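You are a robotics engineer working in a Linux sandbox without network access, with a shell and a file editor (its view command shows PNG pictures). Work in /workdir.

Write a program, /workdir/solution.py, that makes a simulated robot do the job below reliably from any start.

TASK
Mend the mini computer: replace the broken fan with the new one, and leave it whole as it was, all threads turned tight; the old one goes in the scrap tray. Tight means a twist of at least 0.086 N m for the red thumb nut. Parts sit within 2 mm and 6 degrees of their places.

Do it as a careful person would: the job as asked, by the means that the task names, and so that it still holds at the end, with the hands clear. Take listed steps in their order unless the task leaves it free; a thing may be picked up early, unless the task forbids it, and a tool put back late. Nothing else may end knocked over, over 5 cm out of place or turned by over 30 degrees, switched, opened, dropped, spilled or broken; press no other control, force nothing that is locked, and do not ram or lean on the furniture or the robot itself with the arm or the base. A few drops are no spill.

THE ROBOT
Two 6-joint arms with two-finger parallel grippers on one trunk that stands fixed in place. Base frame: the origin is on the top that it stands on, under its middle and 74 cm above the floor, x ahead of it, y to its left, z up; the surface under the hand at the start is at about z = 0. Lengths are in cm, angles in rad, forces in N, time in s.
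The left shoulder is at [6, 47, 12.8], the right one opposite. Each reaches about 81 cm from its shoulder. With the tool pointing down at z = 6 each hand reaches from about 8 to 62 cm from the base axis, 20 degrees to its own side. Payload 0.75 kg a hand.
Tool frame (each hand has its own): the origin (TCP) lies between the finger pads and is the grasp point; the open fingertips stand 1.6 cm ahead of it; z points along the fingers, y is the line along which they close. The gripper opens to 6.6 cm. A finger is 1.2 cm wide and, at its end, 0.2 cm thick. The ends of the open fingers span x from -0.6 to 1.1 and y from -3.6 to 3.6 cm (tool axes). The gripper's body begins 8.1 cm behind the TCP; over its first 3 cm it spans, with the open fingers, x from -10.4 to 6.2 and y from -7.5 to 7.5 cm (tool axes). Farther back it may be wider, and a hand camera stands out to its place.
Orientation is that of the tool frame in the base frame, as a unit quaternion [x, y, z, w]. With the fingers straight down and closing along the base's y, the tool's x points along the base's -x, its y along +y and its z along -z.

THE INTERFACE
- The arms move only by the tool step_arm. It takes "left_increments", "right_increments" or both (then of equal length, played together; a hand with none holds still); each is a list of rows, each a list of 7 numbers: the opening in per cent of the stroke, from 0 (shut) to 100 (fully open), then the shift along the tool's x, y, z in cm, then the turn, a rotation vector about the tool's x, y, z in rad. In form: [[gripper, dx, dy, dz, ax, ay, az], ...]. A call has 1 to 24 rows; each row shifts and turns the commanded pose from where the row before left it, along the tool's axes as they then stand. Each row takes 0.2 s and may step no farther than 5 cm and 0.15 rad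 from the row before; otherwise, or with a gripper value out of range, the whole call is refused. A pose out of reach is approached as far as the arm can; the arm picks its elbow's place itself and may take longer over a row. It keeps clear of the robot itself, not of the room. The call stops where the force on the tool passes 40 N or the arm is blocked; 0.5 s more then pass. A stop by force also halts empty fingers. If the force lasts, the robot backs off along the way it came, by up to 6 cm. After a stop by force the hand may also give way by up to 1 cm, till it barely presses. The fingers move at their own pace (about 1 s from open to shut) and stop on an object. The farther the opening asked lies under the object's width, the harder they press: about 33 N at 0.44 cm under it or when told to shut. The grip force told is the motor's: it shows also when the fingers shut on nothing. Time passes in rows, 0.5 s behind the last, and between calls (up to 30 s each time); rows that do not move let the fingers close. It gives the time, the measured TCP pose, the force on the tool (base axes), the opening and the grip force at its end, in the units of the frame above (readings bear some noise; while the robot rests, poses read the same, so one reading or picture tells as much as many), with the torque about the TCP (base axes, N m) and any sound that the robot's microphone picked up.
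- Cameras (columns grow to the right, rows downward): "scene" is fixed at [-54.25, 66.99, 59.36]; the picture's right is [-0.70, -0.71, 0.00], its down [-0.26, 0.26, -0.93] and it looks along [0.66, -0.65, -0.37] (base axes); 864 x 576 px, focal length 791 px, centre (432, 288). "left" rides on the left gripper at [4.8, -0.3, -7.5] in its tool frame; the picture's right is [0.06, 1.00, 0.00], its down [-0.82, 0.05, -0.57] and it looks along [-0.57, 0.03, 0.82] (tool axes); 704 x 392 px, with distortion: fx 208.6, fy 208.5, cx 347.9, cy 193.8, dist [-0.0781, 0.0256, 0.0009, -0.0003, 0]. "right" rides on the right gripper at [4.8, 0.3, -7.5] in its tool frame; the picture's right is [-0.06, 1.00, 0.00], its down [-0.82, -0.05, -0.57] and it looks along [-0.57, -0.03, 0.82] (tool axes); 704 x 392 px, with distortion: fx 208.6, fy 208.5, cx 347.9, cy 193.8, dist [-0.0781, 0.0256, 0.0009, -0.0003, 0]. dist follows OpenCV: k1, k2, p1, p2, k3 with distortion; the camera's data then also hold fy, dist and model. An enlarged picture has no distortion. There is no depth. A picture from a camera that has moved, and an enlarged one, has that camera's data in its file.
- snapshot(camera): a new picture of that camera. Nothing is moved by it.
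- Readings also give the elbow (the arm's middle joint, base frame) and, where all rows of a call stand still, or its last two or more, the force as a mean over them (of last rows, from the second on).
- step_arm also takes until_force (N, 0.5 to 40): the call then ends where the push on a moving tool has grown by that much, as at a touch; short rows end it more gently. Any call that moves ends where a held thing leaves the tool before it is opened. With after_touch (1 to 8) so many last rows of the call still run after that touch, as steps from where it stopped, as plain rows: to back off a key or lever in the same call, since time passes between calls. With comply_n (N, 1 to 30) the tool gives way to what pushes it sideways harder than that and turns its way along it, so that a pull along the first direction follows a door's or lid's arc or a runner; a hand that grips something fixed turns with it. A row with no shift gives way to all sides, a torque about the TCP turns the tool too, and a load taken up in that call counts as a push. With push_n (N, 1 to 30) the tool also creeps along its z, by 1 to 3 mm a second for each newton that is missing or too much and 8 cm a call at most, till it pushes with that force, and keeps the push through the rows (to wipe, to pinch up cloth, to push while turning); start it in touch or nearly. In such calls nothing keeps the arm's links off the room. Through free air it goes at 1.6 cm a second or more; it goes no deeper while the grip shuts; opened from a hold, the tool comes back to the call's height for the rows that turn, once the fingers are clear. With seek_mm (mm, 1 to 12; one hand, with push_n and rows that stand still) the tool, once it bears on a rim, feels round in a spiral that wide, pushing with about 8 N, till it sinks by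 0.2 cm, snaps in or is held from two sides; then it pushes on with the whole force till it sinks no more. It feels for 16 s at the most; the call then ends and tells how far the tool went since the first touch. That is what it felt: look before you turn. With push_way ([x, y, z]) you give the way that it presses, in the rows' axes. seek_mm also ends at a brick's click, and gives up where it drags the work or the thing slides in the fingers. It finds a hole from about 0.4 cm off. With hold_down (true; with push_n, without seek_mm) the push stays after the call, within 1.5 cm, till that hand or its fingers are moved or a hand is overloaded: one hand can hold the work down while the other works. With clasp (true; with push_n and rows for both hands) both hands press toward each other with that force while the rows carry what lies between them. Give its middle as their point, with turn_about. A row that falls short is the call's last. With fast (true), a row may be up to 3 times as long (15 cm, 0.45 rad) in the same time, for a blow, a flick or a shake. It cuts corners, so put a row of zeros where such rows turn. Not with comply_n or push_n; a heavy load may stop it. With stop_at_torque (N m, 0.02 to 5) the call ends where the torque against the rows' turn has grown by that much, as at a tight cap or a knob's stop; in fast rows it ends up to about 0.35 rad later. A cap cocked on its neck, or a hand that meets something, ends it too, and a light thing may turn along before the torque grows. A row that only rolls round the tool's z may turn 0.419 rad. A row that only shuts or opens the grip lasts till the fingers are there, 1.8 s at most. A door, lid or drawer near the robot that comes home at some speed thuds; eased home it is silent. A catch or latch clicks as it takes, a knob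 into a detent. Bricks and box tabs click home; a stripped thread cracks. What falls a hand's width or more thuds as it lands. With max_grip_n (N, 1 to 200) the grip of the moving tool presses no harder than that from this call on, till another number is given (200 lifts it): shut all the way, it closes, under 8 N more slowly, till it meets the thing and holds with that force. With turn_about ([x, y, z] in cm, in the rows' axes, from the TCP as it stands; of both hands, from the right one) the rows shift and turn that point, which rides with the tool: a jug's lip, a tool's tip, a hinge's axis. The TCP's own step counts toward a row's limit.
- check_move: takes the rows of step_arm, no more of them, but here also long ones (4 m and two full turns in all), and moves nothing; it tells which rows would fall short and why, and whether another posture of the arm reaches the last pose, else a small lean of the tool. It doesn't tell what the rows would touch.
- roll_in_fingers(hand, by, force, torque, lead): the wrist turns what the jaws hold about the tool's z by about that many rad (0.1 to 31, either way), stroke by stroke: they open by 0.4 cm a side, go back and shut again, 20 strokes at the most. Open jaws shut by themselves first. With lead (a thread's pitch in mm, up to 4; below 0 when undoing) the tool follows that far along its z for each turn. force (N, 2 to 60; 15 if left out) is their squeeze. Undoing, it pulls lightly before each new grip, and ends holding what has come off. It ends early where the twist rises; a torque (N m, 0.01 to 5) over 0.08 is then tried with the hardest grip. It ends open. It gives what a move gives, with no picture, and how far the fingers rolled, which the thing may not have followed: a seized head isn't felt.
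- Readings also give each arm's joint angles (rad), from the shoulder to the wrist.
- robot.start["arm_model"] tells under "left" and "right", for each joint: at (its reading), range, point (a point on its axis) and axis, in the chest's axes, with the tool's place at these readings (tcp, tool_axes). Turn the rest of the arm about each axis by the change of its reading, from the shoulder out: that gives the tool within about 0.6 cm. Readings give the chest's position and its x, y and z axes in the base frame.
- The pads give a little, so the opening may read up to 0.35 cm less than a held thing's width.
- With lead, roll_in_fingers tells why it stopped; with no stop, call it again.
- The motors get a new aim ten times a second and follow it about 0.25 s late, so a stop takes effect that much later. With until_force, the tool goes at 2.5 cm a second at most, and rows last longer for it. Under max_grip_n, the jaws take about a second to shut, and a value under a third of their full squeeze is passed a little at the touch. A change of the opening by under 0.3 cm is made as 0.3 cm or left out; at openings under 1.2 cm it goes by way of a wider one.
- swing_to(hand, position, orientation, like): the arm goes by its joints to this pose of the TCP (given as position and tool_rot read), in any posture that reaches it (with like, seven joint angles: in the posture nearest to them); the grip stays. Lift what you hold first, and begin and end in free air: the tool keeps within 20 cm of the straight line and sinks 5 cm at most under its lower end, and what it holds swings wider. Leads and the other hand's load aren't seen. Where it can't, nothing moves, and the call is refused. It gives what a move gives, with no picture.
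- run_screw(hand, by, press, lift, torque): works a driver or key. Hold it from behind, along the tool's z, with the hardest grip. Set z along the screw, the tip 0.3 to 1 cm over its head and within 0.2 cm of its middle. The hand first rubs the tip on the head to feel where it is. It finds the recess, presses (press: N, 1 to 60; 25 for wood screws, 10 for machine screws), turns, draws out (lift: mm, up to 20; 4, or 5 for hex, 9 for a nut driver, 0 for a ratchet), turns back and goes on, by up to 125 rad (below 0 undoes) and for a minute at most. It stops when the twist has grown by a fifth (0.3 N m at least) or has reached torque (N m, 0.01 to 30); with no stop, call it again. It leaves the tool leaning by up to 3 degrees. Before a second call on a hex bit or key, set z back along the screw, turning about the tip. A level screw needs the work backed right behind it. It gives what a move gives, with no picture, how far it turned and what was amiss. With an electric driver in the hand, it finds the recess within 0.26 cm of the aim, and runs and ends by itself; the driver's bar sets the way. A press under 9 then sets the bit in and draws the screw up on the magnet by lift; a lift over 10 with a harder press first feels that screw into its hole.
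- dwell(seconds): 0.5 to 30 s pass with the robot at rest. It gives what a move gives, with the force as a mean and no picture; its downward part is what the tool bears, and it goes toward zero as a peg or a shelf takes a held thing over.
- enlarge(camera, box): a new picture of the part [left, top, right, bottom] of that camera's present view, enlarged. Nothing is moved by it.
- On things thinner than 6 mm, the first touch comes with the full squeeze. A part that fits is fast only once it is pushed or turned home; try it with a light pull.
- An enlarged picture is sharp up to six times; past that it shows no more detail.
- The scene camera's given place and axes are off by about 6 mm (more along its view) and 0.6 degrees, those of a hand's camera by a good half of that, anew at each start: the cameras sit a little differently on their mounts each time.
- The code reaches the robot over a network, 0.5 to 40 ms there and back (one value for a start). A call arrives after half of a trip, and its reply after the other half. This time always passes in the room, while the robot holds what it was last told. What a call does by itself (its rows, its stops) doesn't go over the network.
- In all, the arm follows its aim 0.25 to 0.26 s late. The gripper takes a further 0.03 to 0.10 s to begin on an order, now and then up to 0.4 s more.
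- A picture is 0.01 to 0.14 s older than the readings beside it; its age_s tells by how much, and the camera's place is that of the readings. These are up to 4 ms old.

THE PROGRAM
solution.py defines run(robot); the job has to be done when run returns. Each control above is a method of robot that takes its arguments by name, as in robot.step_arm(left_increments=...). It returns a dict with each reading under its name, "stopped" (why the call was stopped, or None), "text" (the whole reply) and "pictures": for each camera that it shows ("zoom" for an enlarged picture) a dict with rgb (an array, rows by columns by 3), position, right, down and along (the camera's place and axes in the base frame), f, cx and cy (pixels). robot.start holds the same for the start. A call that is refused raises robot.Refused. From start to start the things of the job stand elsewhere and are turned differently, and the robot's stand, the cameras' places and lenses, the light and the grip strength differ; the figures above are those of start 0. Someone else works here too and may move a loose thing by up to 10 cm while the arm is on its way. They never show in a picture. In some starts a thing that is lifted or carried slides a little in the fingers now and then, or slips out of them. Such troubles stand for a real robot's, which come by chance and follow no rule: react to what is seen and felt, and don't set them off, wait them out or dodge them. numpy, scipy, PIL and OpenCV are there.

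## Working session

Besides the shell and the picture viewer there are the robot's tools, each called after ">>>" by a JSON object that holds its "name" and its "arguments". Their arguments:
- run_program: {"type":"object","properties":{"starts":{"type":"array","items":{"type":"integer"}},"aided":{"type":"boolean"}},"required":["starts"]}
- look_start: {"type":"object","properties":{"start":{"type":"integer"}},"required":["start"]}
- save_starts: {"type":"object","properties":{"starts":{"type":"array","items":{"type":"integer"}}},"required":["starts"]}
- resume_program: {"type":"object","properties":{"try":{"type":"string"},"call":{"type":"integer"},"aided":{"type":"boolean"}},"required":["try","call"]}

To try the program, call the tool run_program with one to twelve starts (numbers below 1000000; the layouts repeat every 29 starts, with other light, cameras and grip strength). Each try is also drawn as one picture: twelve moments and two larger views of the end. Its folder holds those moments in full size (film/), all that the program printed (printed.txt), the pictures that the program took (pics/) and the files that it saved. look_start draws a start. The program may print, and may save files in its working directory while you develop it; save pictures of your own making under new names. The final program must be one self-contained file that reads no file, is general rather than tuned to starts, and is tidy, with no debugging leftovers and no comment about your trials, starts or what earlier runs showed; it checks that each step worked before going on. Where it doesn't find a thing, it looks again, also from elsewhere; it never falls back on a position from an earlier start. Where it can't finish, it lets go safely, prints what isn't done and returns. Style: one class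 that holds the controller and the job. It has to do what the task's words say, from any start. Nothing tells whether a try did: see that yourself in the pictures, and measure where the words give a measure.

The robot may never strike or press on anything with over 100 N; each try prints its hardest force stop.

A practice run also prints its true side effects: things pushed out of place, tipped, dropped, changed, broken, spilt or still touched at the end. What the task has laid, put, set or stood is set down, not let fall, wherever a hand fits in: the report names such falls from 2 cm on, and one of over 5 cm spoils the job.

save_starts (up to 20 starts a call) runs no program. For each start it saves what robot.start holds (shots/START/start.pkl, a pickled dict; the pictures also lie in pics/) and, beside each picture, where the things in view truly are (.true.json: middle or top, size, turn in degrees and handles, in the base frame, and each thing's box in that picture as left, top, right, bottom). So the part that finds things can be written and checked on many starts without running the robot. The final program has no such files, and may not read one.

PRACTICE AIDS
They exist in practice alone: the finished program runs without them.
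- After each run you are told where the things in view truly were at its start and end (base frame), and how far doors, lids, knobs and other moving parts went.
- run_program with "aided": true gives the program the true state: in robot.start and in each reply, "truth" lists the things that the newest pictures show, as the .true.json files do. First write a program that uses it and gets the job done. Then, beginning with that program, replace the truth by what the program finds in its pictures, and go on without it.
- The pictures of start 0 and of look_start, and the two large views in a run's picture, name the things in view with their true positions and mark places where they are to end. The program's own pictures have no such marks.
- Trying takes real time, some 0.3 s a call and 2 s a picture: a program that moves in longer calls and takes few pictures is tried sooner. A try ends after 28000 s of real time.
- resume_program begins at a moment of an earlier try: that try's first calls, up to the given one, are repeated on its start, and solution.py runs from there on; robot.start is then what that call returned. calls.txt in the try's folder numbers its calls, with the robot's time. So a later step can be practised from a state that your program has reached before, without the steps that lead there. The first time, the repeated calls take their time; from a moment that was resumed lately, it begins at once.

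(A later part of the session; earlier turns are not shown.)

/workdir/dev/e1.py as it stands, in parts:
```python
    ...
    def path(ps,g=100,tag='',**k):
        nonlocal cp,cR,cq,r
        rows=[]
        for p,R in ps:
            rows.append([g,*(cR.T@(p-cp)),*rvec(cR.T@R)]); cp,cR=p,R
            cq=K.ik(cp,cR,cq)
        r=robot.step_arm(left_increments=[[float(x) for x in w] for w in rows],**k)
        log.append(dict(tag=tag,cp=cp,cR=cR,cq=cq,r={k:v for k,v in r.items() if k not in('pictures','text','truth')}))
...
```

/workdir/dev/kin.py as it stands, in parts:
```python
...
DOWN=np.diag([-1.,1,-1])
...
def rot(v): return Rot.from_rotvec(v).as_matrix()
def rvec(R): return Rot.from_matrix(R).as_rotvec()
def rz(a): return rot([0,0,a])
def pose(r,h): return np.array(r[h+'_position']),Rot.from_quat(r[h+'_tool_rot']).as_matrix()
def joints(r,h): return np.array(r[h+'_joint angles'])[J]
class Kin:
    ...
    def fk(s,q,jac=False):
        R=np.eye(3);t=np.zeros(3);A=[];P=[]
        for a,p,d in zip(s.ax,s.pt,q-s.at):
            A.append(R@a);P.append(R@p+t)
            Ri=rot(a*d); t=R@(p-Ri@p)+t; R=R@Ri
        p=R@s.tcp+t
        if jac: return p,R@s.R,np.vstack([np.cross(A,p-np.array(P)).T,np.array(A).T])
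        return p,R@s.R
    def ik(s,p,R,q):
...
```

```bash
cd /workdir; python3 -c "import matplotlib; print(matplotlib.__version__)"; cat > dev/a1.py <<'E'
import sys; sys.path.insert(0,'dev')
from kin import *
np.set_printoptions(precision=4,suppress=True,linewidth=200)
D=pickle.load(open('runs/005_start1/log.pkl','rb')); K=Kin(D['start'],'left')
E=[]
for l in D['log']:
    q=joints(l['r'],'left'); p,R=K.fk(q); mp,mR=pose(l['r'],'left')
    E.append(np.r_[mp-p,rvec(mR@R.T)])
    if l['tag']=='': print('move',(q-l['cq'])*1000,l['r']['left_ft_force'])
print('fk err',np.mean(E,0),np.std(E,0))
for j in range(6):
    L=[l for l in D['log'] if l['tag']==f'j{j}']
    print(j,'lag',' '.join(f"{(joints(l['r'],'left')-l['cq'])[j]*1000:.1f}" for l in L))
    print('  q  ',' '.join(f"{(joints(l['r'],'left'))[j]*1000:.0f}" for l in L))
    print('  F  ',' '.join(f"{np.dot(K.fk(l['cq'],True)[2][:,j]*[.01,.01,.01,1,1,1],np.r_[l['r']['left_ft_force'],l['r']['left_wrist_torque']]):.2f}" for l in L))
ims=[l['pic']['rgb'][...,::-1] for l in D['log'] if l['tag']=='pic'][:12]
cv2.imwrite('m1.png',cv2.resize(np.vstack([np.hstack(ims[i*3:i*3+3]) for i in range(4)]),None,fx=.75,fy=.75,interpolation=cv2.INTER_AREA))
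E
python3 dev/a1.py
```

```text
move [  6.8815   5.3726   7.5938 -14.1542  -3.3641   7.1057] [0.6, 0.9, -0.4]
move [  6.8815  -2.8365   0.6552 -14.1591   0.7836   7.149 ] [0.0, 0.3, 2.0]
move [  6.8815  -1.4213  -2.4135 -14.1672   3.4371   7.1789] [-0.8, -1.0, 0.7]
move [  6.8053   1.7273   0.3985 -13.5282  -0.4935   8.3213] [-0.5, -0.4, 1.7]
move [  4.8433   1.894    0.1875 -13.0982   0.0057  10.6364] [-0.6, 1.2, 1.2]
move [  4.9732   1.981    0.0773 -13.1293   0.6424  14.173 ] [-0.1, 0.8, 0.2]
move [  4.8433   1.894    0.1875 -18.0982   4.0057   3.6364] [-0.2, 2.3, 0.7]
move [  4.8815   3.5787   0.5865 -17.1672  -0.5629   2.1789] [0.3, 0.2, 0.1]
move [  5.0272   5.5352   2.6416 -16.6413   3.838    6.0597] [-1.0, 1.3, -0.7]
move [  5.1571   5.6222   2.5314 -16.6728   2.4745   0.8005] [-0.5, 1.8, 0.2]
move [  5.1951   5.7888   2.3204 -17.2431  -2.0261   4.3195] [-0.1, -0.6, 0.8]
move [  5.0272   5.5352   2.6416 -14.6413  -1.162   15.0597] [-0.1, -1.8, 1.3]
move [  4.8815   5.5787   2.5865 -19.1672   1.4371  18.1789] [-0.5, -0.5, 0.7]
fk err [-0.0061  0.0029  0.0047  0.0001 -0.0001 -0.0004] [0.0233 0.0251 0.031  0.0013 0.001  0.0011]
0 lag 2.9 0.9 -1.1 -1.1 -2.1 -2.1 -2.1 -2.1 -0.1 1.9 3.9 5.9 7.9 7.9 9.9 7.9 6.9 8.9 6.9 8.9 9.9 7.9 9.9 6.9 4.9 2.9 0.9 0.9 -0.1 -0.1 1.9 -0.1
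  q   1112 1112 1112 1114 1115 1117 1119 1121 1121 1121 1121 1121 1121 1119 1119 1115 1112 1112 1108 1108 1107 1103 1103 1098 1098 1098 1098 1100 1101 1103 1107 1107
  F   0.19 -0.37 -0.10 -0.06 0.18 -0.05 0.01 -0.05 -0.09 -0.14 0.09 0.00 0.01 0.06 0.04 0.41 -0.25 0.03 0.13 0.38 0.47 0.27 0.29 0.26 -0.18 -0.09 0.06 -0.23 -0.11 -0.13 -0.09 -0.15
1 lag 3.6 3.6 1.6 -0.4 -1.4 -3.4 0.6 -1.4 0.6 2.6 4.6 6.6 8.6 10.6 12.6 14.6 16.6 16.6 18.6 20.6 17.6 19.6 21.6 21.6 19.6 17.6 13.6 11.6 9.6 7.6 5.6 3.6
  q   63 65 65 65 66 66 72 72 72 72 72 72 72 72 72 72 72 70 70 70 65 65 65 63 63 63 61 61 61 61 61 61
  F   0.03 0.01 0.09 -0.08 -0.33 -0.70 -0.40 0.01 -0.23 -0.05 0.21 0.09 0.08 0.19 0.21 0.54 0.42 0.49 0.63 0.54 0.39 -0.07 0.66 0.34 0.42 0.49 -0.01 0.03 0.34 -0.05 -0.16 0.09
2 lag 0.6 -1.4 -3.4 -3.4 -2.4 -2.4 -0.4 -2.4 -0.4 1.6 3.6 5.6 7.6 5.6 7.6 7.6 9.6 10.6 10.6 12.6 12.6 9.6 11.6 11.6 9.6 7.6 5.6 3.6 1.6 -0.4 -2.4 -2.4
  q   1801 1801 1801 1803 1806 1808 1812 1812 1812 1812 1812 1812 1812 1808 1808 1806 1806 1805 1803 1803 1801 1796 1796 1794 1794 1794 1794 1794 1794 1794 1794 1796
  F   0.03 -0.20 -0.53 -0.91 -0.78 -0.84 0.01 -0.36 -0.48 0.32 0.42 0.68 0.38 1.31 1.09 0.39 1.23 1.17 1.48 1.00 0.94 1.58 0.28 0.87 0.69 0.01 -0.93 0.53 -0.38 -0.63 -0.85 -1.27
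3 lag -20.2 -17.2 -21.2 -18.2 -17.2 -21.2 -18.2 -16.2 -12.2 -10.2 -17.2 -14.2 -12.2 -10.2 -7.2 -7.2 -12.2 -8.2 -11.2 -17.2 -15.2 -11.2 -9.2 -6.2 -10.2 -14.2 -18.2 -15.2 -19.2 -16.2 -20.2 -19.2
  q   -16 -9 -9 -2 3 3 10 16 16 14 3 2 0 -2 -3 -7 -16 -16 -23 -33 -35 -35 -37 -38 -38 -38 -38 -31 -31 -24 -24 -19
  F   0.04 0.04 -0.02 0.05 -0.12 -0.17 0.07 -0.07 -0.09 -0.03 -0.08 0.05 0.16 0.14 0.08 0.06 0.10 0.07 -0.10 0.04 -0.00 0.20 0.20 0.07 -0.07 0.11 0.08 0.01 0.18 0.04 -0.10 0.03
4 lag -2.6 -2.6 -3.6 -3.6 -4.6 -4.6 -5.6 -4.6 1.4 0.4 4.4 8.4 0.4 4.4 4.4 -1.6 2.4 6.4 -2.6 1.4 5.4 -2.6 1.4 5.4 1.4 -2.6 -1.6 -5.6 -5.6 -6.6 -4.6 -5.6
  q   1288 1292 1295 1299 1302 1306 1309 1314 1316 1311 1311 1311 1299 1299 1295 1285 1285 1285 1272 1272 1272 1260 1260 1260 1260 1260 1265 1265 1269 1272 1278 1281
  F   -0.32 -0.20 -0.18 -0.24 -0.41 -0.12 -0.56 -0.39 0.37 0.01 0.17 0.63 -0.01 0.02 0.32 -0.34 0.33 0.39 0.23 0.20 0.61 0.05 0.32 0.29 0.38 -0.10 -0.13 -0.19 -0.20 -0.02 -0.15 0.01
5 lag 5.2 3.2 -0.8 9.2 5.2 1.2 -2.8 7.2 11.2 15.2 19.2 23.2 13.2 13.2 10.2 14.2 18.2 8.2 12.2 16.2 20.2 10.2 14.2 18.2 14.2 10.2 6.2 2.2 -1.8 -5.8 -0.8 -4.8
  q   330 332 332 346 346 346 346 360 360 360 360 360 346 342 335 335 335 321 321 321 321 307 307 307 307 307 307 307 307 307 316 316
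  F   0.01 -0.10 -0.06 0.03 0.04 -0.07 -0.08 -0.03 -0.07 0.05 0.07 0.09 0.06 0.05 0.04 0.06 0.07 0.06 0.06 0.06 0.05 0.07 0.03 0.09 0.10 0.08 0.05 -0.09 -0.09 -0.05 -0.11 -0.09Traceback (most recent call last):
  File "<string>", line 1, in <module>
    import matplotlib; print(matplotlib.__version__)
    ^^^^^^^^^^^^^^^^^
ModuleNotFoundError: No module named 'matplotlib'
```

View /workdir/m1.png

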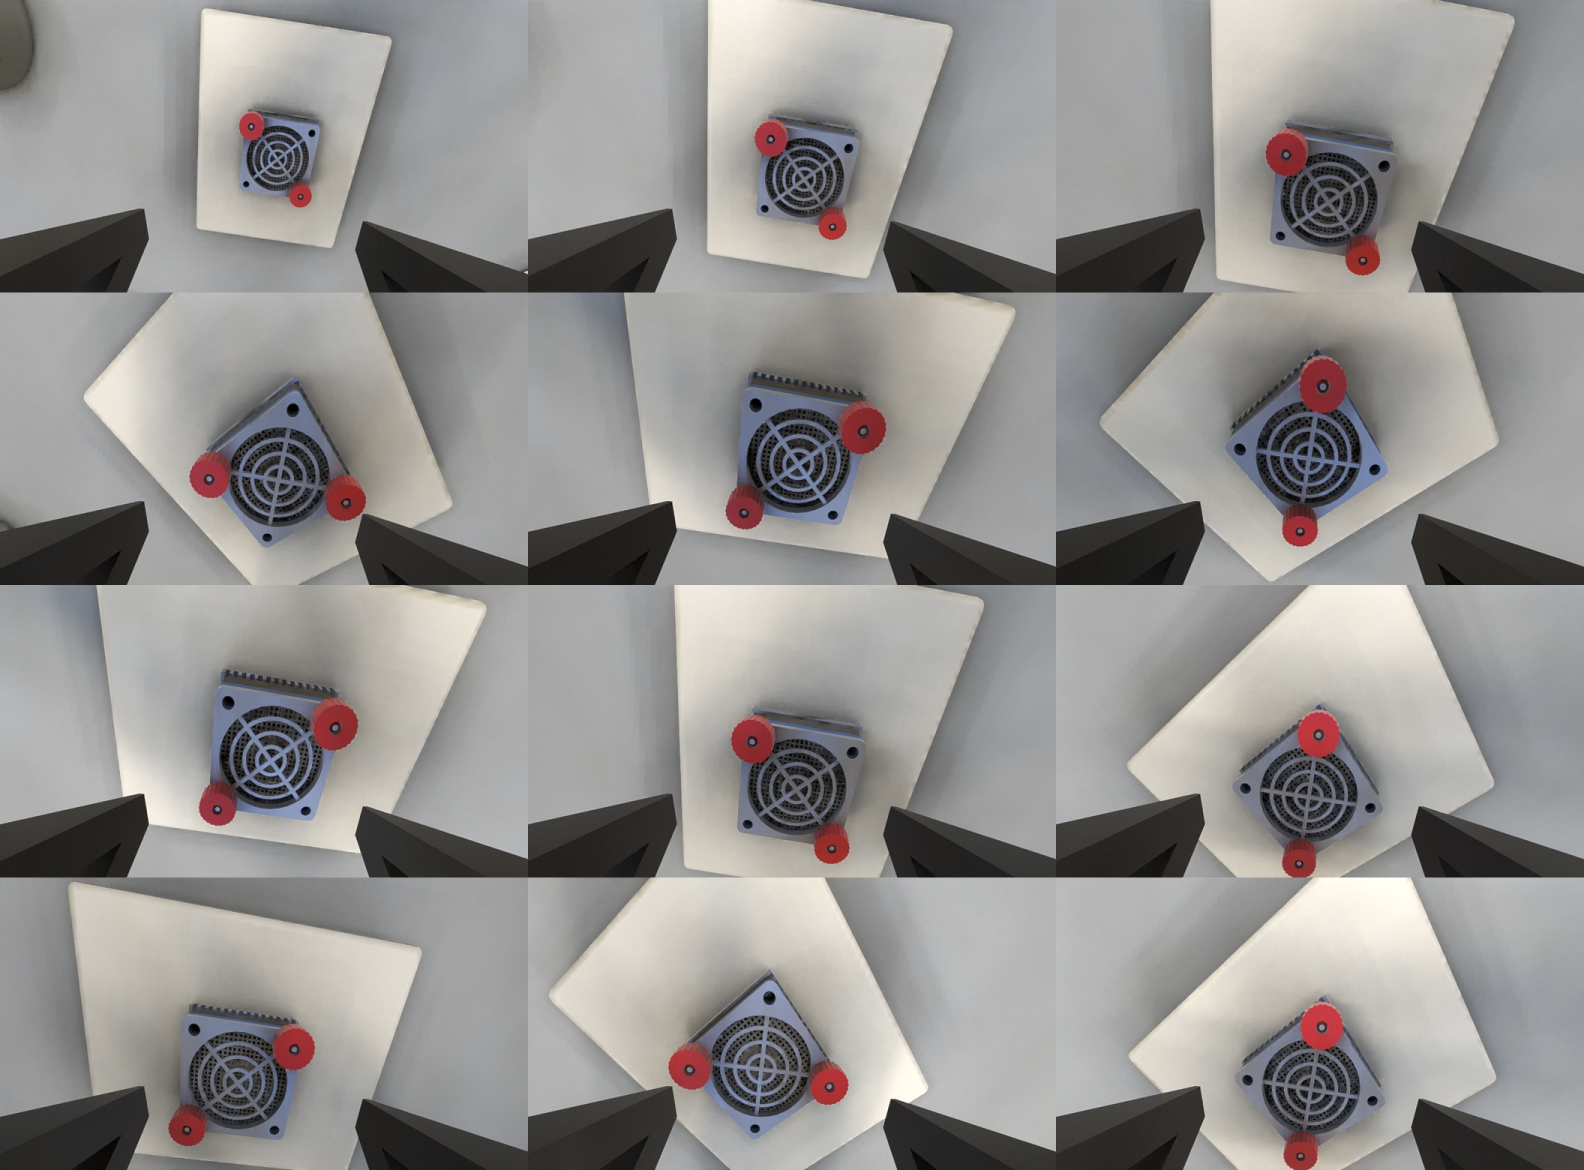

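```bash
cd /workdir; cat > dev/vis0.py <<'E'
import numpy as np, cv2
from kin import *
def hom(R,p):
    T=np.eye(4);T[:3,:3]=R;T[:3,3]=p;return T
def inv(T): return hom(T[:3,:3].T,-T[:3,:3].T@T[:3,3])
def campose(pic):
    R=Rot.from_matrix(np.array([pic['right'],pic['down'],pic['along']]).T).as_matrix()
    return hom(R,pic['position'])
def proj(pic,X):
    u=X[...,:2]/X[...,2:]
    if 'dist' in pic:
        k1,k2,p1,p2,k3=pic['dist']; x,y=u[...,0],u[...,1]; r2=x*x+y*y; s=1+r2*(k1+r2*(k2+r2*k3))
        u=np.stack([x*s+2*p1*x*y+p2*(r2+2*x*x),y*s+p1*(r2+2*y*y)+2*p2*x*y],-1)
    return u*[pic['f'],pic.get('fy',pic['f'])]+[pic['cx']-.5,pic['cy']-.5]
def app(T,P): return P@T[:3,:3].T+T[:3,3]
def rectify(pic,T,z,half,res,c=(0,0)):
    g=np.arange(-half,half,res)+res/2
    X,Y=np.meshgrid(g+c[0],-g+c[1])
    u=proj(pic,app(T,np.stack([X,Y,X*0+z],-1))).astype(np.float32)
    return cv2.remap(pic['rgb'],u[...,0],u[...,1],cv2.INTER_CUBIC)
def circle(c,r,z,n,a0=0,a1=2*np.pi):
    a=a0+(np.arange(n)+.5)/n*(a1-a0)
    return np.c_[c[0]+r*np.cos(a),c[1]+r*np.sin(a),a*0+z,-np.sin(a),np.cos(a),a*0]
def line(a,b,n):
    a,b=np.array(a,float),np.array(b,float); t=(np.arange(n)+.5)/n
    return np.c_[a+np.outer(t,b-a),np.tile((b-a)/np.linalg.norm(b-a),(n,1))]
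def search(img,pic,M,T,rad,sig,shift=None):
    X=app(T,M[:,:3]); u=proj(pic,X); t=proj(pic,app(T,M[:,:3]+.01*M[:,3:6]))-u
    t/=np.linalg.norm(t,axis=1)[:,None]; n=np.c_[t[:,1],-t[:,0]]
    s=np.arange(-rad-1,rad+1.01,.5); w=np.array([-1.5,0,1.5])
    g=(u[:,None,None]+s[None,:,None,None]*n[:,None,None]+w[None,None,:,None]*t[:,None,None]).astype(np.float32).reshape(len(M),-1,2)
    v=cv2.remap(img,g[...,0],g[...,1],cv2.INTER_LINEAR).reshape(len(M),len(s),3,3).mean(2)
    d=np.linalg.norm(v[:,2:]-v[:,:-2],axis=2); s=s[1:-1]
    pk=(d[:,1:-1]>=d[:,2:])&(d[:,1:-1]>d[:,:-2])
    sc=pk*np.sqrt(d[:,1:-1])*np.exp(-.5*(s[1:-1]/sig)**2)
    k=sc.argmax(1)+1; i=np.arange(len(M))
    a,b,c=d[i,k-1],d[i,k],d[i,k+1]
    off=s[k]+.25*(a-c)/np.minimum(a-2*b+c,-1e-9)
    h,wd=img.shape[:2]
    ok=(sc.max(1)>0)&(b>2.5)&(u[:,0]>rad+3)&(u[:,1]>rad+3)&(u[:,0]<wd-rad-4)&(u[:,1]<h-rad-4)
    return u+off[:,None]*n,n,ok,b,off
def prep(pic): return cv2.GaussianBlur(pic['rgb'].astype(np.float32),(0,0),.8)
def delta(T,d): return T@hom(rot(d[3:]),d[:3])
def fit(pic,M,T,rads=(8,6,4,3,2,2),img=None):
    if img is None: img=prep(pic)
    for rad in rads:
        m,n,ok,b,off=search(img,pic,M,T,rad,rad*.7)
        for it in range(4):
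            u=proj(pic,app(T,M[:,:3])); e=((m-u)*n).sum(1)
            Jm=np.stack([((proj(pic,app(delta(T,d),M[:,:3]))-u)*n).sum(1)/1e-4 for d in np.eye(6)*1e-4],1)
            w=ok/(1+(e/(rad*.25))**2)
            H=Jm.T@(Jm*w[:,None]); T=delta(T,np.linalg.solve(H+1e-6*np.eye(6),Jm.T@(w*e)))
    return T,e,ok
def draw(pic,M,T,e=None,k=2):
    im=cv2.resize(pic['rgb'][...,::-1].copy(),None,fx=k,fy=k,interpolation=cv2.INTER_CUBIC)
    for i,u in enumerate(proj(pic,app(T,M[:,:3]))):
        c=(0,255,0) if e is None or abs(e[i])<.8 else (0,0,255)
        cv2.circle(im,tuple(np.round((u*k+(k-1)/2)*16).astype(int)),16,c,-1,cv2.LINE_AA,4)
    return im
E
cat > dev/a2.py <<'E'
import sys; sys.path.insert(0,'dev')
from vis0 import *
from scipy.optimize import least_squares
np.set_printoptions(precision=3,suppress=True,linewidth=200)
D=pickle.load(open('runs/005_start1/log.pkl','rb'))
L=[l for l in D['log'] if l['tag']=='pic']
pic=L[2]['pic']; print(pic['f'],pic['cx'],pic['cy'])
W=hom(rz(np.radians(-45)),[22.3,14.4,0]); T=inv(campose(pic))@W
P=np.array([[-2,-2,8.9],[2,2,8.9],[-2,2,7.8],[2,-2,7.8]])
u=(np.array([[1286,154],[1362,260],[1384,166],[1281,236]])-[1056,0])/.75
print(proj(pic,app(T,P)),u)
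d=least_squares(lambda d:np.r_[(proj(pic,app(delta(T,d),P))-u).ravel(),d[3:]*10],np.zeros(6)).x; T=delta(T,d);print(d)
M=np.vstack([circle((2,-2),.23,7.8,20),circle((-2,2),.23,7.8,20),circle((2,2),.8,8.9,40),circle((-2,-2),.8,8.9,40),
 line((-2.5,-1,7.8),(-2.5,2,7.8),20),line((2.5,-2,7.8),(2.5,.5,7.8),20),line((-2,2.5,7.8),(.5,2.5,7.8),20),line((-1,-2.5,7.8),(2,-2.5,7.8),20)])
T,e,ok=fit(pic,M,T); print(np.median(abs(e)))
a=rectify(pic,T,7.8,3,.006)[...,::-1].copy()
for k in range(0,1000,83): pass
for x in np.arange(-2.5,2.6,.5):
    k=int(round((x+3)/.006)); cv2.line(a,(k,495),(k,505),(0,255,0)); cv2.line(a,(495,k),(505,k),(0,255,0))
b=draw(pic,M,T,e,k=3)[:1000,700:1500]
cv2.imwrite('m1.png',np.hstack([a[:1000,:1000],b]))
np.save('dev/T2.npy',T)
E
python3 dev/a2.py
```

```text
425.0 342.6 377.4
[[273.576 195.394]
 [396.55  327.712]
 [409.579 194.76 ]
 [281.195 307.696]] [[306.667 205.333]
 [408.    346.667]
 [437.333 221.333]
 [300.    314.667]]
[ 0.919  1.578 -0.091  0.101 -0.044 -0.093]
0.1891379796937338
```

View /workdir/m1.png

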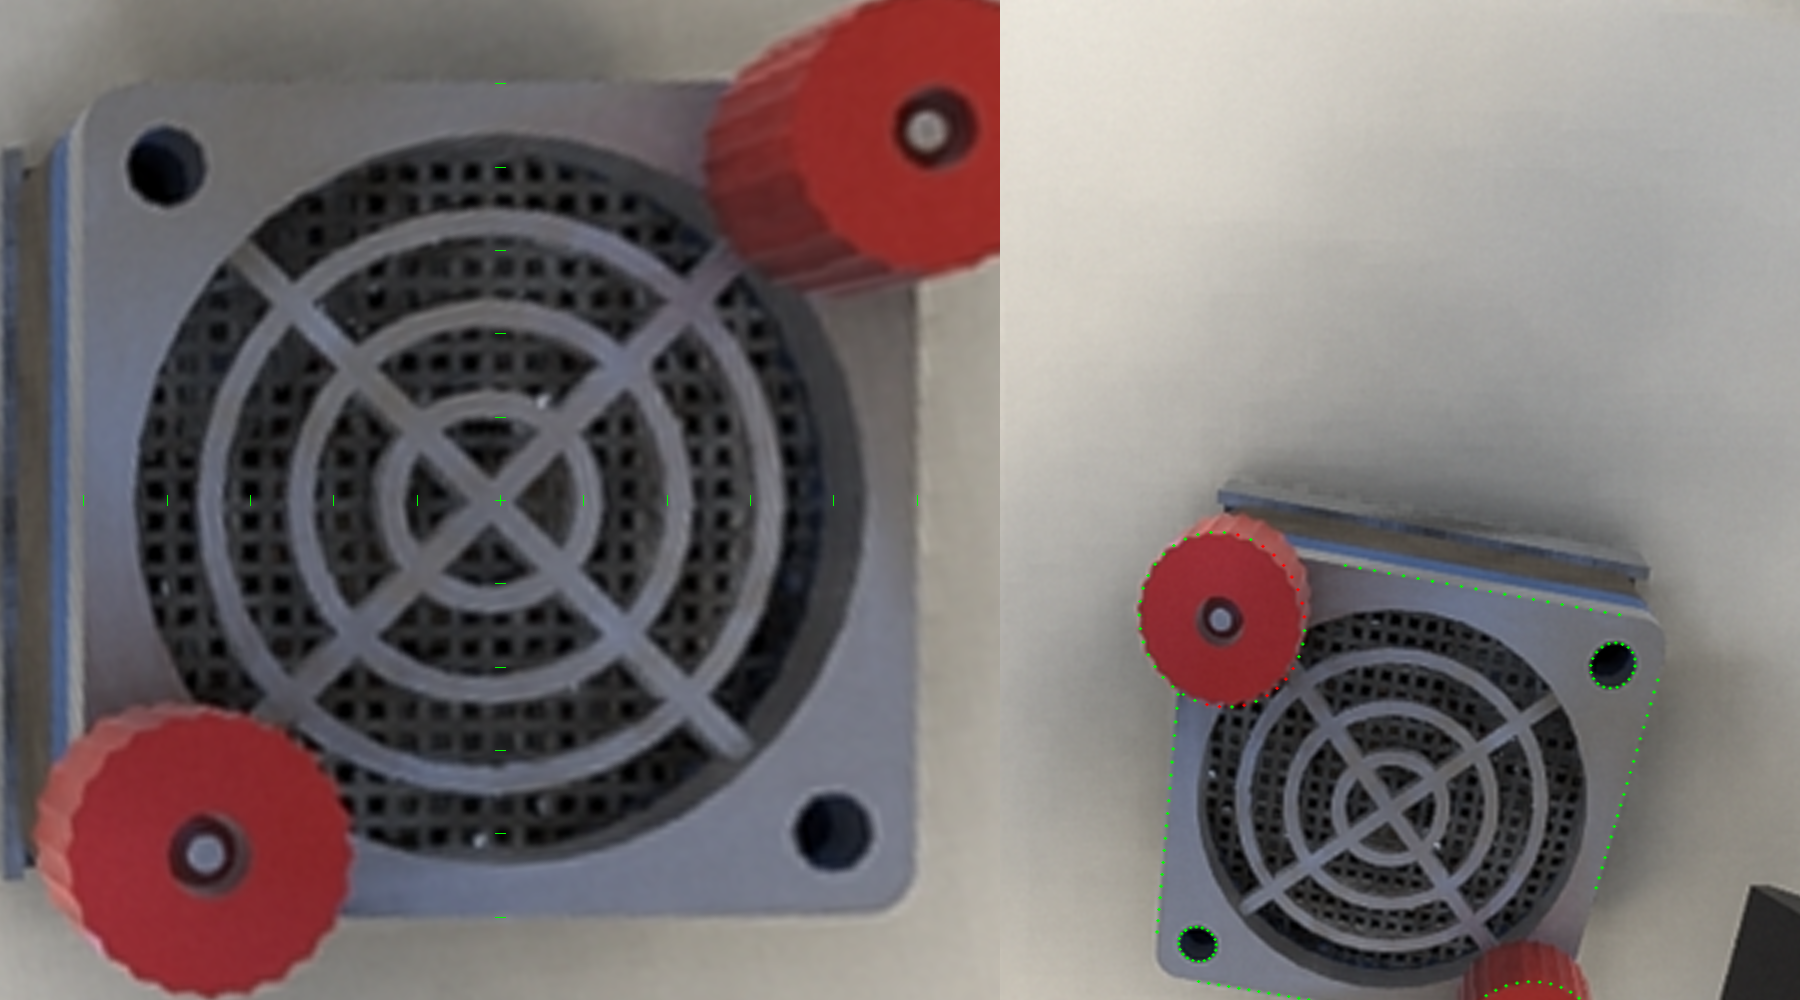

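```bash
cd /workdir; cat > dev/a3.py <<'E'
import sys; sys.path.insert(0,'dev')
from vis0 import *
from scipy.optimize import least_squares
np.set_printoptions(precision=3,suppress=True,linewidth=200)
def stackmodel():
    M=[circle((2,-2),.235,7.8,24),circle((-2,2),.235,7.8,24),circle((0,0),2.2,7.8,100),
     line((-2.5,-2.1,7.8),(-2.5,2.1,7.8),30),line((2.5,-2.1,7.8),(2.5,2.1,7.8),30),line((-2.1,2.5,7.8),(2.1,2.5,7.8),30),line((-2.1,-2.5,7.8),(2.1,-2.5,7.8),30)]
    return np.vstack(M),np.vstack([circle((2,2),.22,8.9,16),circle((-2,-2),.22,8.9,16),circle((2,2),.79,8.9,48),circle((-2,-2),.79,8.9,48)])
def vis(M,T):
    c=inv(T)[:3,3]; ok=np.ones(len(M),bool)
    for z in np.linspace(7.8,8.9,6):
        X=M[:,:3]+(c-M[:,:3])*((z-M[:,2])/(c[2]-M[:,2]))[:,None]
        for s in (1,-1): ok&=np.hypot(X[:,0]-2*s,X[:,1]-2*s)>.9
    return M[ok]
def track(pic,T):
    A,B=stackmodel()
    rgb=pic['rgb'].astype(int); m=((rgb[...,0]>1.45*rgb[...,1])&(rgb[...,0]>1.45*rgb[...,2])&(rgb[...,0]>70)).astype(np.uint8)
    n,lab,st,ce=cv2.connectedComponentsWithStats(m); ce=ce[1:][np.argsort(-st[1:,4])[:2]]
    P=np.array([[-2,-2,8.4],[2,2,8.4]]); u=proj(pic,app(T,P))
    if np.linalg.norm(u-ce)>np.linalg.norm(u-ce[::-1]): ce=ce[::-1]
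    d=least_squares(lambda d:np.r_[(proj(pic,app(delta(T,d),P))-ce).ravel(),d[3:]*300,d[2]*5],np.zeros(6)).x; T=delta(T,d)
    T,e,ok=fit(pic,np.vstack([vis(A,T),B]),T); M=np.vstack([vis(A,T),B]); T,e,ok=fit(pic,M,T,(3,2,2))
    return T,e,ok,M
if __name__=='__main__':
    D=pickle.load(open('runs/005_start1/log.pkl','rb')); K=Kin(D['start'],'left')
    L=[l for l in D['log'] if l['tag']=='pic']
    W=hom(rz(np.radians(-45)),[22.3,14.4,0])
    E=campose(L[2]['pic'])@np.load('dev/T2.npy')
    out=[]
    for i,l in enumerate(L):
        pic=l['pic']; C=campose(pic); T,e,ok,M=track(pic,inv(C)@E); E=C@T
        tool=hom(*pose(l['r'],'left')[::-1]); mount=inv(tool)@C
        true=W@inv(T)@inv(mount); out.append((l,W@inv(T),mount))
        print(i,f'{np.median(abs(e)):.2f} {np.mean(abs(e)<.8):.2f}','dp',true[:3,3]-tool[:3,3],'dR',np.degrees(rvec(true[:3,:3]@tool[:3,:3].T)),'mount',mount[:3,3],np.degrees(rvec(mount[:3,:3])))
    mount=out[0][2]
    def res(x):
        r=[]
        for l,C,_ in out:
            p,R=K.fk(joints(l['r'],'left')+x[:6]); Tm=delta(np.eye(4),x[12:18]*[1,1,1,0,0,0])@hom(R,p)@delta(mount,x[6:12])
            r+=[Tm[:3,3]-C[:3,3],rvec(Tm[:3,:3]@C[:3,:3].T)*15]
        return np.r_[np.concatenate(r),x[6:9]*.2,x[9:12]*10,x[12:]*.1,x[:6]*.5]
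    s=least_squares(res,np.zeros(18)); print(np.degrees(s.x[:6]),s.x[6:9],np.degrees(s.x[9:12]),s.x[12:15]); print(s.fun[:6*len(out)].reshape(-1,6))
E
python3 dev/a3.py
```

```text
0 0.25 0.93 dp [-0.555 -0.003  0.18 ] dR [-2.628  4.422  3.663] mount [ 4.79  -0.381 -7.483] [-27.919 -26.368  83.625]
1 0.22 0.96 dp [-0.517  0.019  0.139] dR [-2.66   4.303  4.741] mount [ 4.816 -0.391 -7.472] [-28.07  -26.299  83.577]
2 0.24 0.98 dp [-0.484  0.05   0.099] dR [-2.681  3.947  5.41 ] mount [ 4.801 -0.399 -7.479] [-27.978 -26.44   83.551]
3 0.26 0.91 dp [-0.476 -0.052  0.114] dR [-2.912  4.014  5.466] mount [ 4.743 -0.355 -7.465] [-27.94  -26.437  83.591]
4 0.23 0.97 dp [-0.571 -0.08   0.107] dR [-3.135  4.157  5.413] mount [ 4.699 -0.269 -7.462] [-27.953 -26.495  83.561]
5 0.26 0.95 dp [-0.673 -0.054  0.12 ] dR [-3.273  4.343  5.41 ] mount [ 4.731 -0.217 -7.47 ] [-27.987 -26.483  83.619]
6 0.25 0.97 dp [-0.579 -0.085  0.09 ] dR [-3.149  4.201  5.416] mount [ 4.708 -0.298 -7.497] [-27.921 -26.472  83.505]
7 0.23 0.97 dp [-0.487  0.056  0.093] dR [-2.698  3.927  5.484] mount [ 4.772 -0.393 -7.461] [-27.99 -26.34  83.55]
8 0.26 0.84 dp [-0.498  0.147  0.122] dR [-2.613  4.597  5.44 ] mount [ 4.874 -0.351 -7.466] [-28.134 -26.365  83.579]
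9 0.24 0.97 dp [-0.611  0.188  0.085] dR [-2.762  4.448  5.41 ] mount [ 4.908 -0.278 -7.474] [-28.198 -26.423  83.598]
10 0.29 0.92 dp [-0.672  0.118  0.105] dR [-2.95   4.574  5.431] mount [ 4.855 -0.182 -7.451] [-28.149 -26.444  83.588]
11 0.23 0.88 dp [-0.49   0.157  0.15 ] dR [-2.583  4.696  5.462] mount [ 4.888 -0.371 -7.444] [-28.12  -26.427  83.636]
12 0.22 0.96 dp [-0.469  0.064  0.114] dR [-2.697  3.931  5.472] mount [ 4.795 -0.362 -7.442] [-28.039 -26.325  83.735]
13 0.25 0.97 dp [-0.471  0.059  0.084] dR [-2.631  3.945  5.482] mount [ 4.812 -0.398 -7.47 ] [-28.016 -26.434  83.594]
14 0.25 0.97 dp [-0.47   0.059  0.101] dR [-2.627  3.937  5.488] mount [ 4.806 -0.41  -7.458] [-28.08  -26.332  83.626]
15 0.23 0.97 dp [-0.457  0.043  0.109] dR [-2.72   3.936  5.495] mount [ 4.826 -0.385 -7.469] [-28.046 -26.337  83.583]
16 0.23 0.97 dp [-0.474  0.048  0.086] dR [-2.746  3.982  5.47 ] mount [ 4.82  -0.394 -7.492] [-28.045 -26.32   83.592]
17 0.24 0.96 dp [-0.466  0.055  0.106] dR [-2.662  3.91   5.532] mount [ 4.803 -0.388 -7.474] [-28.054 -26.335  83.571]
18 0.24 0.97 dp [-0.472  0.064  0.102] dR [-2.733  3.948  5.52 ] mount [ 4.811 -0.414 -7.463] [-28.067 -26.323  83.673]
19 0.25 0.96 dp [-0.474  0.051  0.096] dR [-2.684  3.966  5.486] mount [ 4.807 -0.395 -7.477] [-28.093 -26.374  83.691]
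20 0.24 0.97 dp [-0.475  0.054  0.079] dR [-2.689  3.933  5.478] mount [ 4.798 -0.402 -7.483] [-28.049 -26.332  83.592]
21 0.25 0.98 dp [-0.471  0.055  0.098] dR [-2.678  3.959  5.551] mount [ 4.8   -0.377 -7.497] [-27.995 -26.378  83.607]
22 0.23 0.96 dp [-0.466  0.04   0.098] dR [-2.696  3.953  5.48 ] mount [ 4.839 -0.385 -7.464] [-28.083 -26.286  83.579]
23 0.23 0.97 dp [-0.484  0.055  0.105] dR [-2.687  3.892  5.461] mount [ 4.802 -0.383 -7.47 ] [-28.086 -26.313  83.605]
24 0.23 0.96 dp [-0.488  0.056  0.103] dR [-2.707  3.884  5.473] mount [ 4.816 -0.369 -7.47 ] [-28.105 -26.368  83.598]
25 0.25 0.96 dp [-0.458  0.023  0.16 ] dR [-2.638  3.993  5.459] mount [ 4.802 -0.393 -7.461] [-28.156 -26.32   83.603]
26 0.23 0.98 dp [-0.485  0.067  0.116] dR [-2.649  3.874  5.486] mount [ 4.782 -0.413 -7.477] [-28.093 -26.367  83.613]
27 0.23 0.97 dp [-0.48   0.054  0.048] dR [-2.747  3.951  5.437] mount [ 4.823 -0.381 -7.5  ] [-28.064 -26.292  83.615]
28 0.24 0.96 dp [-0.486  0.051  0.098] dR [-2.689  3.905  5.495] mount [ 4.797 -0.391 -7.472] [-28.04  -26.252  83.602]
29 0.23 0.95 dp [-0.492  0.028  0.077] dR [-2.682  3.98   5.472] mount [ 4.817 -0.363 -7.486] [-28.043 -26.354  83.573]
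30 0.24 0.96 dp [-0.453  0.045  0.119] dR [-2.687  3.948  5.486] mount [ 4.82  -0.388 -7.446] [-28.006 -26.434  83.598]
31 0.24 0.96 dp [-0.433  0.072  0.101] dR [-2.709  4.006  5.482] mount [ 4.829 -0.404 -7.466] [-28.107 -26.308  83.658]
32 0.22 0.96 dp [-0.459  0.06   0.089] dR [-2.673  3.948  5.491] mount [ 4.822 -0.403 -7.458] [-28.037 -26.403  83.609]
33 0.23 0.97 dp [-0.495  0.055  0.073] dR [-2.675  3.933  5.498] mount [ 4.793 -0.397 -7.495] [-28.034 -26.382  83.667]
34 0.23 0.98 dp [-0.483  0.065  0.103] dR [-2.702  3.874  5.512] mount [ 4.794 -0.415 -7.467] [-28.037 -26.228  83.591]
35 0.26 0.97 dp [-0.484  0.039  0.095] dR [-2.681  3.865  5.521] mount [ 4.825 -0.386 -7.454] [-28.103 -26.326  83.602]
36 0.24 0.97 dp [-0.46   0.05   0.097] dR [-2.728  3.852  5.5  ] mount [ 4.821 -0.39  -7.476] [-27.957 -26.323  83.692]
[-1.754 -0.106  0.335  5.363 -0.857  2.128] [0.103 0.064 0.033] [-0.218  0.332  0.212] [-0.134  0.447  0.137]
[[-0.027 -0.009 -0.128 -0.038 -0.055  0.022]
 [-0.015  0.022 -0.038 -0.042 -0.036  0.005]
 [-0.012 -0.018  0.012 -0.005  0.025 -0.018]
 [-0.045 -0.004 -0.001 -0.03  -0.034 -0.036]
 [-0.031  0.023  0.043 -0.034 -0.05  -0.004]
 [-0.008  0.015  0.05  -0.027 -0.027  0.017]
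 [-0.055  0.022  0.084 -0.034 -0.068 -0.012]
 [-0.015 -0.037  0.079 -0.044  0.017  0.002]
 [-0.096 -0.021 -0.092  0.045 -0.075 -0.003]
 [ 0.02  -0.035 -0.057  0.053  0.008 -0.015]
 [ 0.02  -0.029 -0.036  0.023  0.019  0.001]
 [-0.122 -0.035 -0.097  0.026 -0.099  0.006]
 [-0.013 -0.005 -0.012  0.021  0.019 -0.015]
 [ 0.022 -0.024  0.039 -0.03   0.007 -0.008]
 [ 0.013  0.01   0.004 -0.015  0.01  -0.01 ]
 [ 0.009  0.02   0.022  0.004  0.003  0.013]
 [ 0.003 -0.026  0.035 -0.013  0.005  0.008]
 [ 0.035  0.001  0.016 -0.006  0.024  0.004]
 [ 0.035 -0.011  0.008  0.013  0.017  0.009]
 [-0.026  0.001  0.006  0.004  0.019 -0.014]
 [ 0.003  0.016  0.039  0.006  0.014 -0.015]
 [-0.007  0.008  0.036 -0.012 -0.002 -0.007]
 [ 0.008 -0.029  0.022 -0.013  0.007  0.   ]
 [ 0.065  0.001  0.011 -0.023  0.011 -0.009]
 [ 0.047  0.028 -0.013  0.022  0.036  0.019]
 [ 0.032  0.018 -0.007  0.012  0.016  0.003]
 [ 0.04   0.01   0.012 -0.008  0.03  -0.004]
 [ 0.009 -0.007 -0.005 -0.007 -0.002  0.002]
 [ 0.013  0.028  0.014  0.011  0.02  -0.003]
 [-0.021  0.012 -0.007  0.005  0.008  0.017]
 [ 0.009  0.007  0.042 -0.001  0.01   0.01 ]
 [ 0.009 -0.001 -0.039  0.007  0.025  0.013]
 [ 0.017 -0.003 -0.021 -0.002  0.021  0.009]
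 [ 0.002  0.004 -0.025  0.007  0.035  0.012]
 [ 0.04   0.004  0.01   0.012  0.036 -0.007]
 [ 0.031  0.029 -0.029  0.025  0.057 -0.004]
 [ 0.013  0.009  0.024 -0.006  0.042  0.011]]
```

```bash
cd /workdir
cat > dev/e2.py <<'E'
def run(robot):
    r=robot.start; K=Kin(r,'left'); log=[]
    cp,cR=pose(r,'left'); cR=DOWN; cq=joints(r,'left')
    def path(ps,g=100,tag='',**k):
        nonlocal cp,cR,cq,r
        rows=[]
        for p,R in ps:
            rows.append([g,*(cR.T@(p-cp)),*rvec(cR.T@R)]); cp,cR=p,R
            cq=K.ik(cp,cR,cq)
        r=robot.step_arm(left_increments=[[float(x) for x in w] for w in rows],**k)
    def go(p,R,g=100,step=2.5,tag=''):
        p=np.array(p,float); rv=rvec(cR.T@R)
        n=int(max(1,np.ceil(np.linalg.norm(p-cp)/step),np.ceil(np.linalg.norm(rv)/0.14)))
        path([(cp+(p-cp)*i/n,cR@rot(rv*i/n)) for i in range(1,n+1)]+[(p,R)]*2,g,tag)
    def pic(tag,box=[220,20,484,200]):
        z=robot.enlarge(camera='left',box=box)['pictures']['zoom']
        log.append(dict(tag=tag,pic=z,cp=cp,cR=cR,cq=cq,r={k:v for k,v in r.items() if k not in('pictures','text','truth')}))
    R=rz(np.radians(-45))@DOWN
    go([22.3,14.4,24],R)
    go([22.3,14.4,14],R); pic('init')
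    q0=cq.copy(); rng=np.random.default_rng(0)
    A=np.array([.012,.02,-.016,.024,.018,.03])
    for mode in ('dither','dither2','uni','unifast','plain'):
        for i in range(8):
            q=q0+rng.normal(size=6)*.004
            if mode=='dither': qs=[q+A*(-1)**k*1.3*(1-k/22) for k in range(23)]+[q]
            elif mode=='dither2': qs=[q+A*(-1)**(k//2)*(1-(k//2)/11) for k in range(23)]+[q]
            elif mode=='uni': qs=[q-A*2]*3+[q-A*2*(1-k/8) for k in range(1,9)]+[q]*3
            elif mode=='unifast': qs=[q-A*2]*3+[q]*4
            else: qs=[q]*4
            path([K.fk(x) for x in qs]); pic(mode)
    pickle.dump(dict(log=log,start={k:v for k,v in robot.start.items() if k!='pictures'}),open('log.pkl','wb'))
E
cat dev/kin.py dev/e2.py > solution.py
```

```text
(no output)
```

>>> {"name": "run_program", "arguments": {"starts": [1]}}

```text
start 1: the program ran to its end; ended at 143 s after 83 calls; force stops 0; side effects: none; picture: runs/006_start1/film.png
truly, at the start (base frame, cm): mini computer middle [22.3, 14.4, 4.4], turned -45.0 degrees; new fan middle [40.8, 3.9, 0.8], turned 122.0 degrees; dust filter middle [22.3, 14.4, 7.0], turned -45.0 degrees; finger guard middle [22.3, 14.4, 7.5], turned -45.0 degrees; red thumb nut middle [19.4, 14.4, 8.3], turned -45.0 degrees; red thumb nut middle [25.1, 14.4, 8.3], turned -45.0 degrees; broken fan middle [22.3, 14.4, 5.9], turned -45.0 degrees; scrap tray top [27.5, -17.3, 0.4], turned -58.0 degrees; scrap tray middle [27.5, -17.3, 1.4], turned -58.0 degrees
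truly, at the end (base frame, cm): mini computer middle [22.3, 14.4, 4.4], turned -45.0 degrees; new fan middle [40.8, 3.9, 0.8], turned 122.0 degrees; dust filter middle [22.3, 14.4, 7.0], turned -45.0 degrees; finger guard middle [22.3, 14.4, 7.5], turned -45.0 degrees; red thumb nut middle [19.4, 14.4, 8.3], turned -45.0 degrees; red thumb nut middle [25.1, 14.4, 8.3], turned -45.0 degrees; broken fan middle [22.3, 14.4, 5.9], turned -45.0 degrees; scrap tray top [27.5, -17.3, 0.4], turned -58.0 degrees; scrap tray middle [27.5, -17.3, 1.4], turned -58.0 degrees; leaflet middle [57.6, 9.4, 13.3], turned -91.0 degrees
```

```bash
cd /workdir; cat > dev/a4.py <<'E'
import sys,glob; sys.path.insert(0,'dev')
from a3 import *
np.set_printoptions(precision=2,suppress=True,linewidth=200)
D=pickle.load(open(sorted(glob.glob('runs/*/log.pkl'))[-1],'rb')); K=Kin(D['start'],'left')
L=D['log']; W=hom(rz(np.radians(-45)),[22.3,14.4,0])
E=campose(pickle.load(open('runs/005_start1/log.pkl','rb'))['log'][5]['pic'])@np.load('dev/T2.npy')
mount=hom(rot(np.radians([-28.06,-26.34,83.6])),[4.81,-.39,-7.47]); res={}
for l in L:
    pic=l['pic']; C=campose(pic); T,e,ok,M=track(pic,inv(C)@E); E=C@T
    true=W@inv(T)@inv(mount); giv=C@inv(mount); rd=hom(*pose(l['r'],'left')[::-1]); cm=hom(l['cR'],l['cp'])
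    df=lambda a,b:np.r_[(a[:3,3]-b[:3,3])*10,np.degrees(rvec(a[:3,:3]@b[:3,:3].T))]
    res.setdefault(l['tag'],[]).append([df(true,cm),df(true,giv),df(true,rd),(K.ik(giv[:3,3],giv[:3,:3],l['cq'])-l['cq'])*1000])
for k,v in res.items():
    v=np.array(v); print(k)
    for i,n in enumerate(['true-cmd','true-given','true-read','qlag']): print('  ',n,v[:,i].mean(0),v[:,i].std(0))
    print(v[:,3])
E
python3 dev/a4.py
```

```text
init
   true-cmd [-5.98  1.52  4.41 -2.31  4.2   5.52] [0. 0. 0. 0. 0. 0.]
   true-given [-4.69  0.27  1.28 -2.7   3.92  5.39] [0. 0. 0. 0. 0. 0.]
   true-read [-4.88  0.32  1.21 -2.8   3.88  5.32] [0. 0. 0. 0. 0. 0.]
   qlag [ 1.08 -3.07 -6.93  1.02 18.08  3.49] [0. 0. 0. 0. 0. 0.]
[[ 1.08 -3.07 -6.93  1.02 18.08  3.49]]
dither
   true-cmd [-6.76  3.37 -0.71 -1.53  4.63  5.27] [0.37 0.38 0.38 0.09 0.11 0.06]
   true-given [-4.71  0.32  1.24 -2.66  3.96  5.47] [0.11 0.12 0.15 0.03 0.03 0.02]
   true-read [-4.78  0.25  1.26 -2.69  3.96  5.44] [0.14 0.07 0.11 0.05 0.04 0.03]
   qlag [ 1.03  4.77  0.87  0.5  17.29 -1.55] [0.92 1.09 1.75 1.59 2.07 1.4 ]
[[ 1.15  4.69  3.05  2.07 13.83 -3.44]
 [ 2.37  5.17  0.43  1.91 16.56 -1.86]
 [ 0.82  4.05  3.14  2.15 17.16  0.17]
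 [ 0.97  2.63  2.21 -1.94 16.16 -1.32]
 [ 2.45  4.93  0.92 -0.82 16.71  0.37]
 [ 0.79  6.7  -2.13 -1.55 18.59 -0.92]
 [-0.27  5.46 -0.89  1.61 17.73 -3.75]
 [-0.03  4.57  0.24  0.6  21.57 -1.63]]
dither2
   true-cmd [-6.35  3.04 -0.77 -1.57  4.55  5.23] [0.52 0.76 0.22 0.11 0.16 0.08]
   true-given [-4.76  0.26  1.16 -2.67  3.96  5.49] [0.13 0.15 0.13 0.02 0.06 0.02]
   true-read [-4.76  0.36  1.16 -2.68  3.99  5.48] [0.11 0.12 0.17 0.05 0.08 0.05]
   qlag [ 0.75  5.61 -0.18 -0.47 16.5  -2.78] [1.48 0.83 0.85 1.39 2.35 1.56]
[[-1.59  4.6   1.02  0.04 15.63 -5.25]
 [ 1.25  5.4   0.43 -2.56 16.62 -2.1 ]
 [ 0.77  5.37 -0.35 -1.92 15.72 -1.41]
 [ 1.36  5.56 -0.72 -0.77 18.53  0.08]
 [ 0.62  5.32  0.87  2.18 20.54 -4.17]
 [-1.25  5.7  -0.18 -0.81 18.2  -3.12]
 [ 1.43  7.65 -1.5  -0.66 13.3  -2.62]
 [ 3.41  5.26 -1.05  0.76 13.49 -3.65]]
uni
   true-cmd [-4.94  6.37  0.72 -1.75  4.44  5.14] [0.34 0.79 0.41 0.07 0.13 0.17]
   true-given [-4.71  0.24  1.26 -2.73  3.94  5.45] [0.1  0.13 0.15 0.03 0.05 0.02]
   true-read [-4.82  0.17  1.2  -2.74  3.96  5.42] [0.14 0.1  0.11 0.06 0.08 0.03]
   qlag [ -6.61  -4.81   8.14  -0.97  15.98 -10.92] [1.68 2.75 2.69 1.57 2.1  4.06]
[[ -2.78   0.9    2.8   -2.55  14.81  -2.41]
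 [ -6.1   -6.24  11.22  -2.28  12.62 -14.93]
 [ -7.13  -4.08   8.91   0.05  15.09 -13.  ]
 [ -7.71  -2.5    5.33   1.98  18.52 -13.33]
 [ -6.71  -7.52   9.35   0.22  15.91 -13.51]
 [ -8.05  -4.64   7.04  -2.21  19.8  -13.93]
 [ -5.88  -6.45  10.41  -0.44  15.09  -7.15]
 [ -8.51  -7.96  10.08  -2.57  16.    -9.13]]
unifast
   true-cmd [-4.78  7.2   1.47 -1.64  4.32  5.02] [0.4  0.4  0.42 0.08 0.1  0.13]
   true-given [-4.84  0.22  1.17 -2.71  3.94  5.43] [0.08 0.06 0.17 0.01 0.06 0.04]
   true-read [-4.87  0.19  1.1  -2.68  3.94  5.39] [0.08 0.17 0.09 0.05 0.07 0.05]
   qlag [ -6.91  -7.32   8.3   -3.59  18.8  -12.34] [0.89 1.06 1.41 1.38 2.08 3.01]
[[ -7.06  -6.02   8.85  -3.94  18.87  -6.22]
 [ -6.83  -6.7    8.86  -3.73  17.44 -13.51]
 [ -5.54  -6.09   8.01  -1.7   17.91 -10.62]
 [ -6.08  -8.85   8.54  -4.8   21.14 -12.77]
 [ -7.43  -8.63   9.06  -5.45  18.5  -13.95]
 [ -7.2   -7.39   6.51  -1.59  22.31 -13.76]
 [ -6.47  -6.61   5.87  -4.9   19.2  -10.73]
 [ -8.71  -8.25  10.66  -2.66  15.06 -17.17]]
plain
   true-cmd [-6.24  5.35 -0.05 -1.47  4.52  5.12] [1.1  1.02 1.47 0.27 0.24 0.2 ]
   true-given [-4.81  0.29  1.24 -2.68  3.95  5.45] [0.12 0.11 0.15 0.03 0.05 0.01]
   true-read [-4.77  0.29  1.15 -2.69  3.95  5.4 ] [0.14 0.06 0.13 0.06 0.07 0.07]
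   qlag [-1.76 -0.25  4.9  -1.81 18.87 -5.95] [2.66 4.56 1.07 2.8  2.66 3.41]
[[ -6.82  -2.02   5.39  -5.71  22.71  -7.58]
 [ -0.1   -4.48   6.15  -3.92  21.33  -5.78]
 [ -5.17  -0.47   2.96  -1.24  15.82  -7.59]
 [ -2.11  -8.12   6.24  -2.97  16.47  -4.07]
 [ -1.5    3.64   5.54  -4.41  19.84  -0.24]
 [  0.68  -1.55   3.81  -0.25  15.83  -7.05]
 [  0.05   5.02   4.66   3.25  17.23 -12.36]
 [  0.92   5.96   4.48   0.81  21.7   -2.96]]
```

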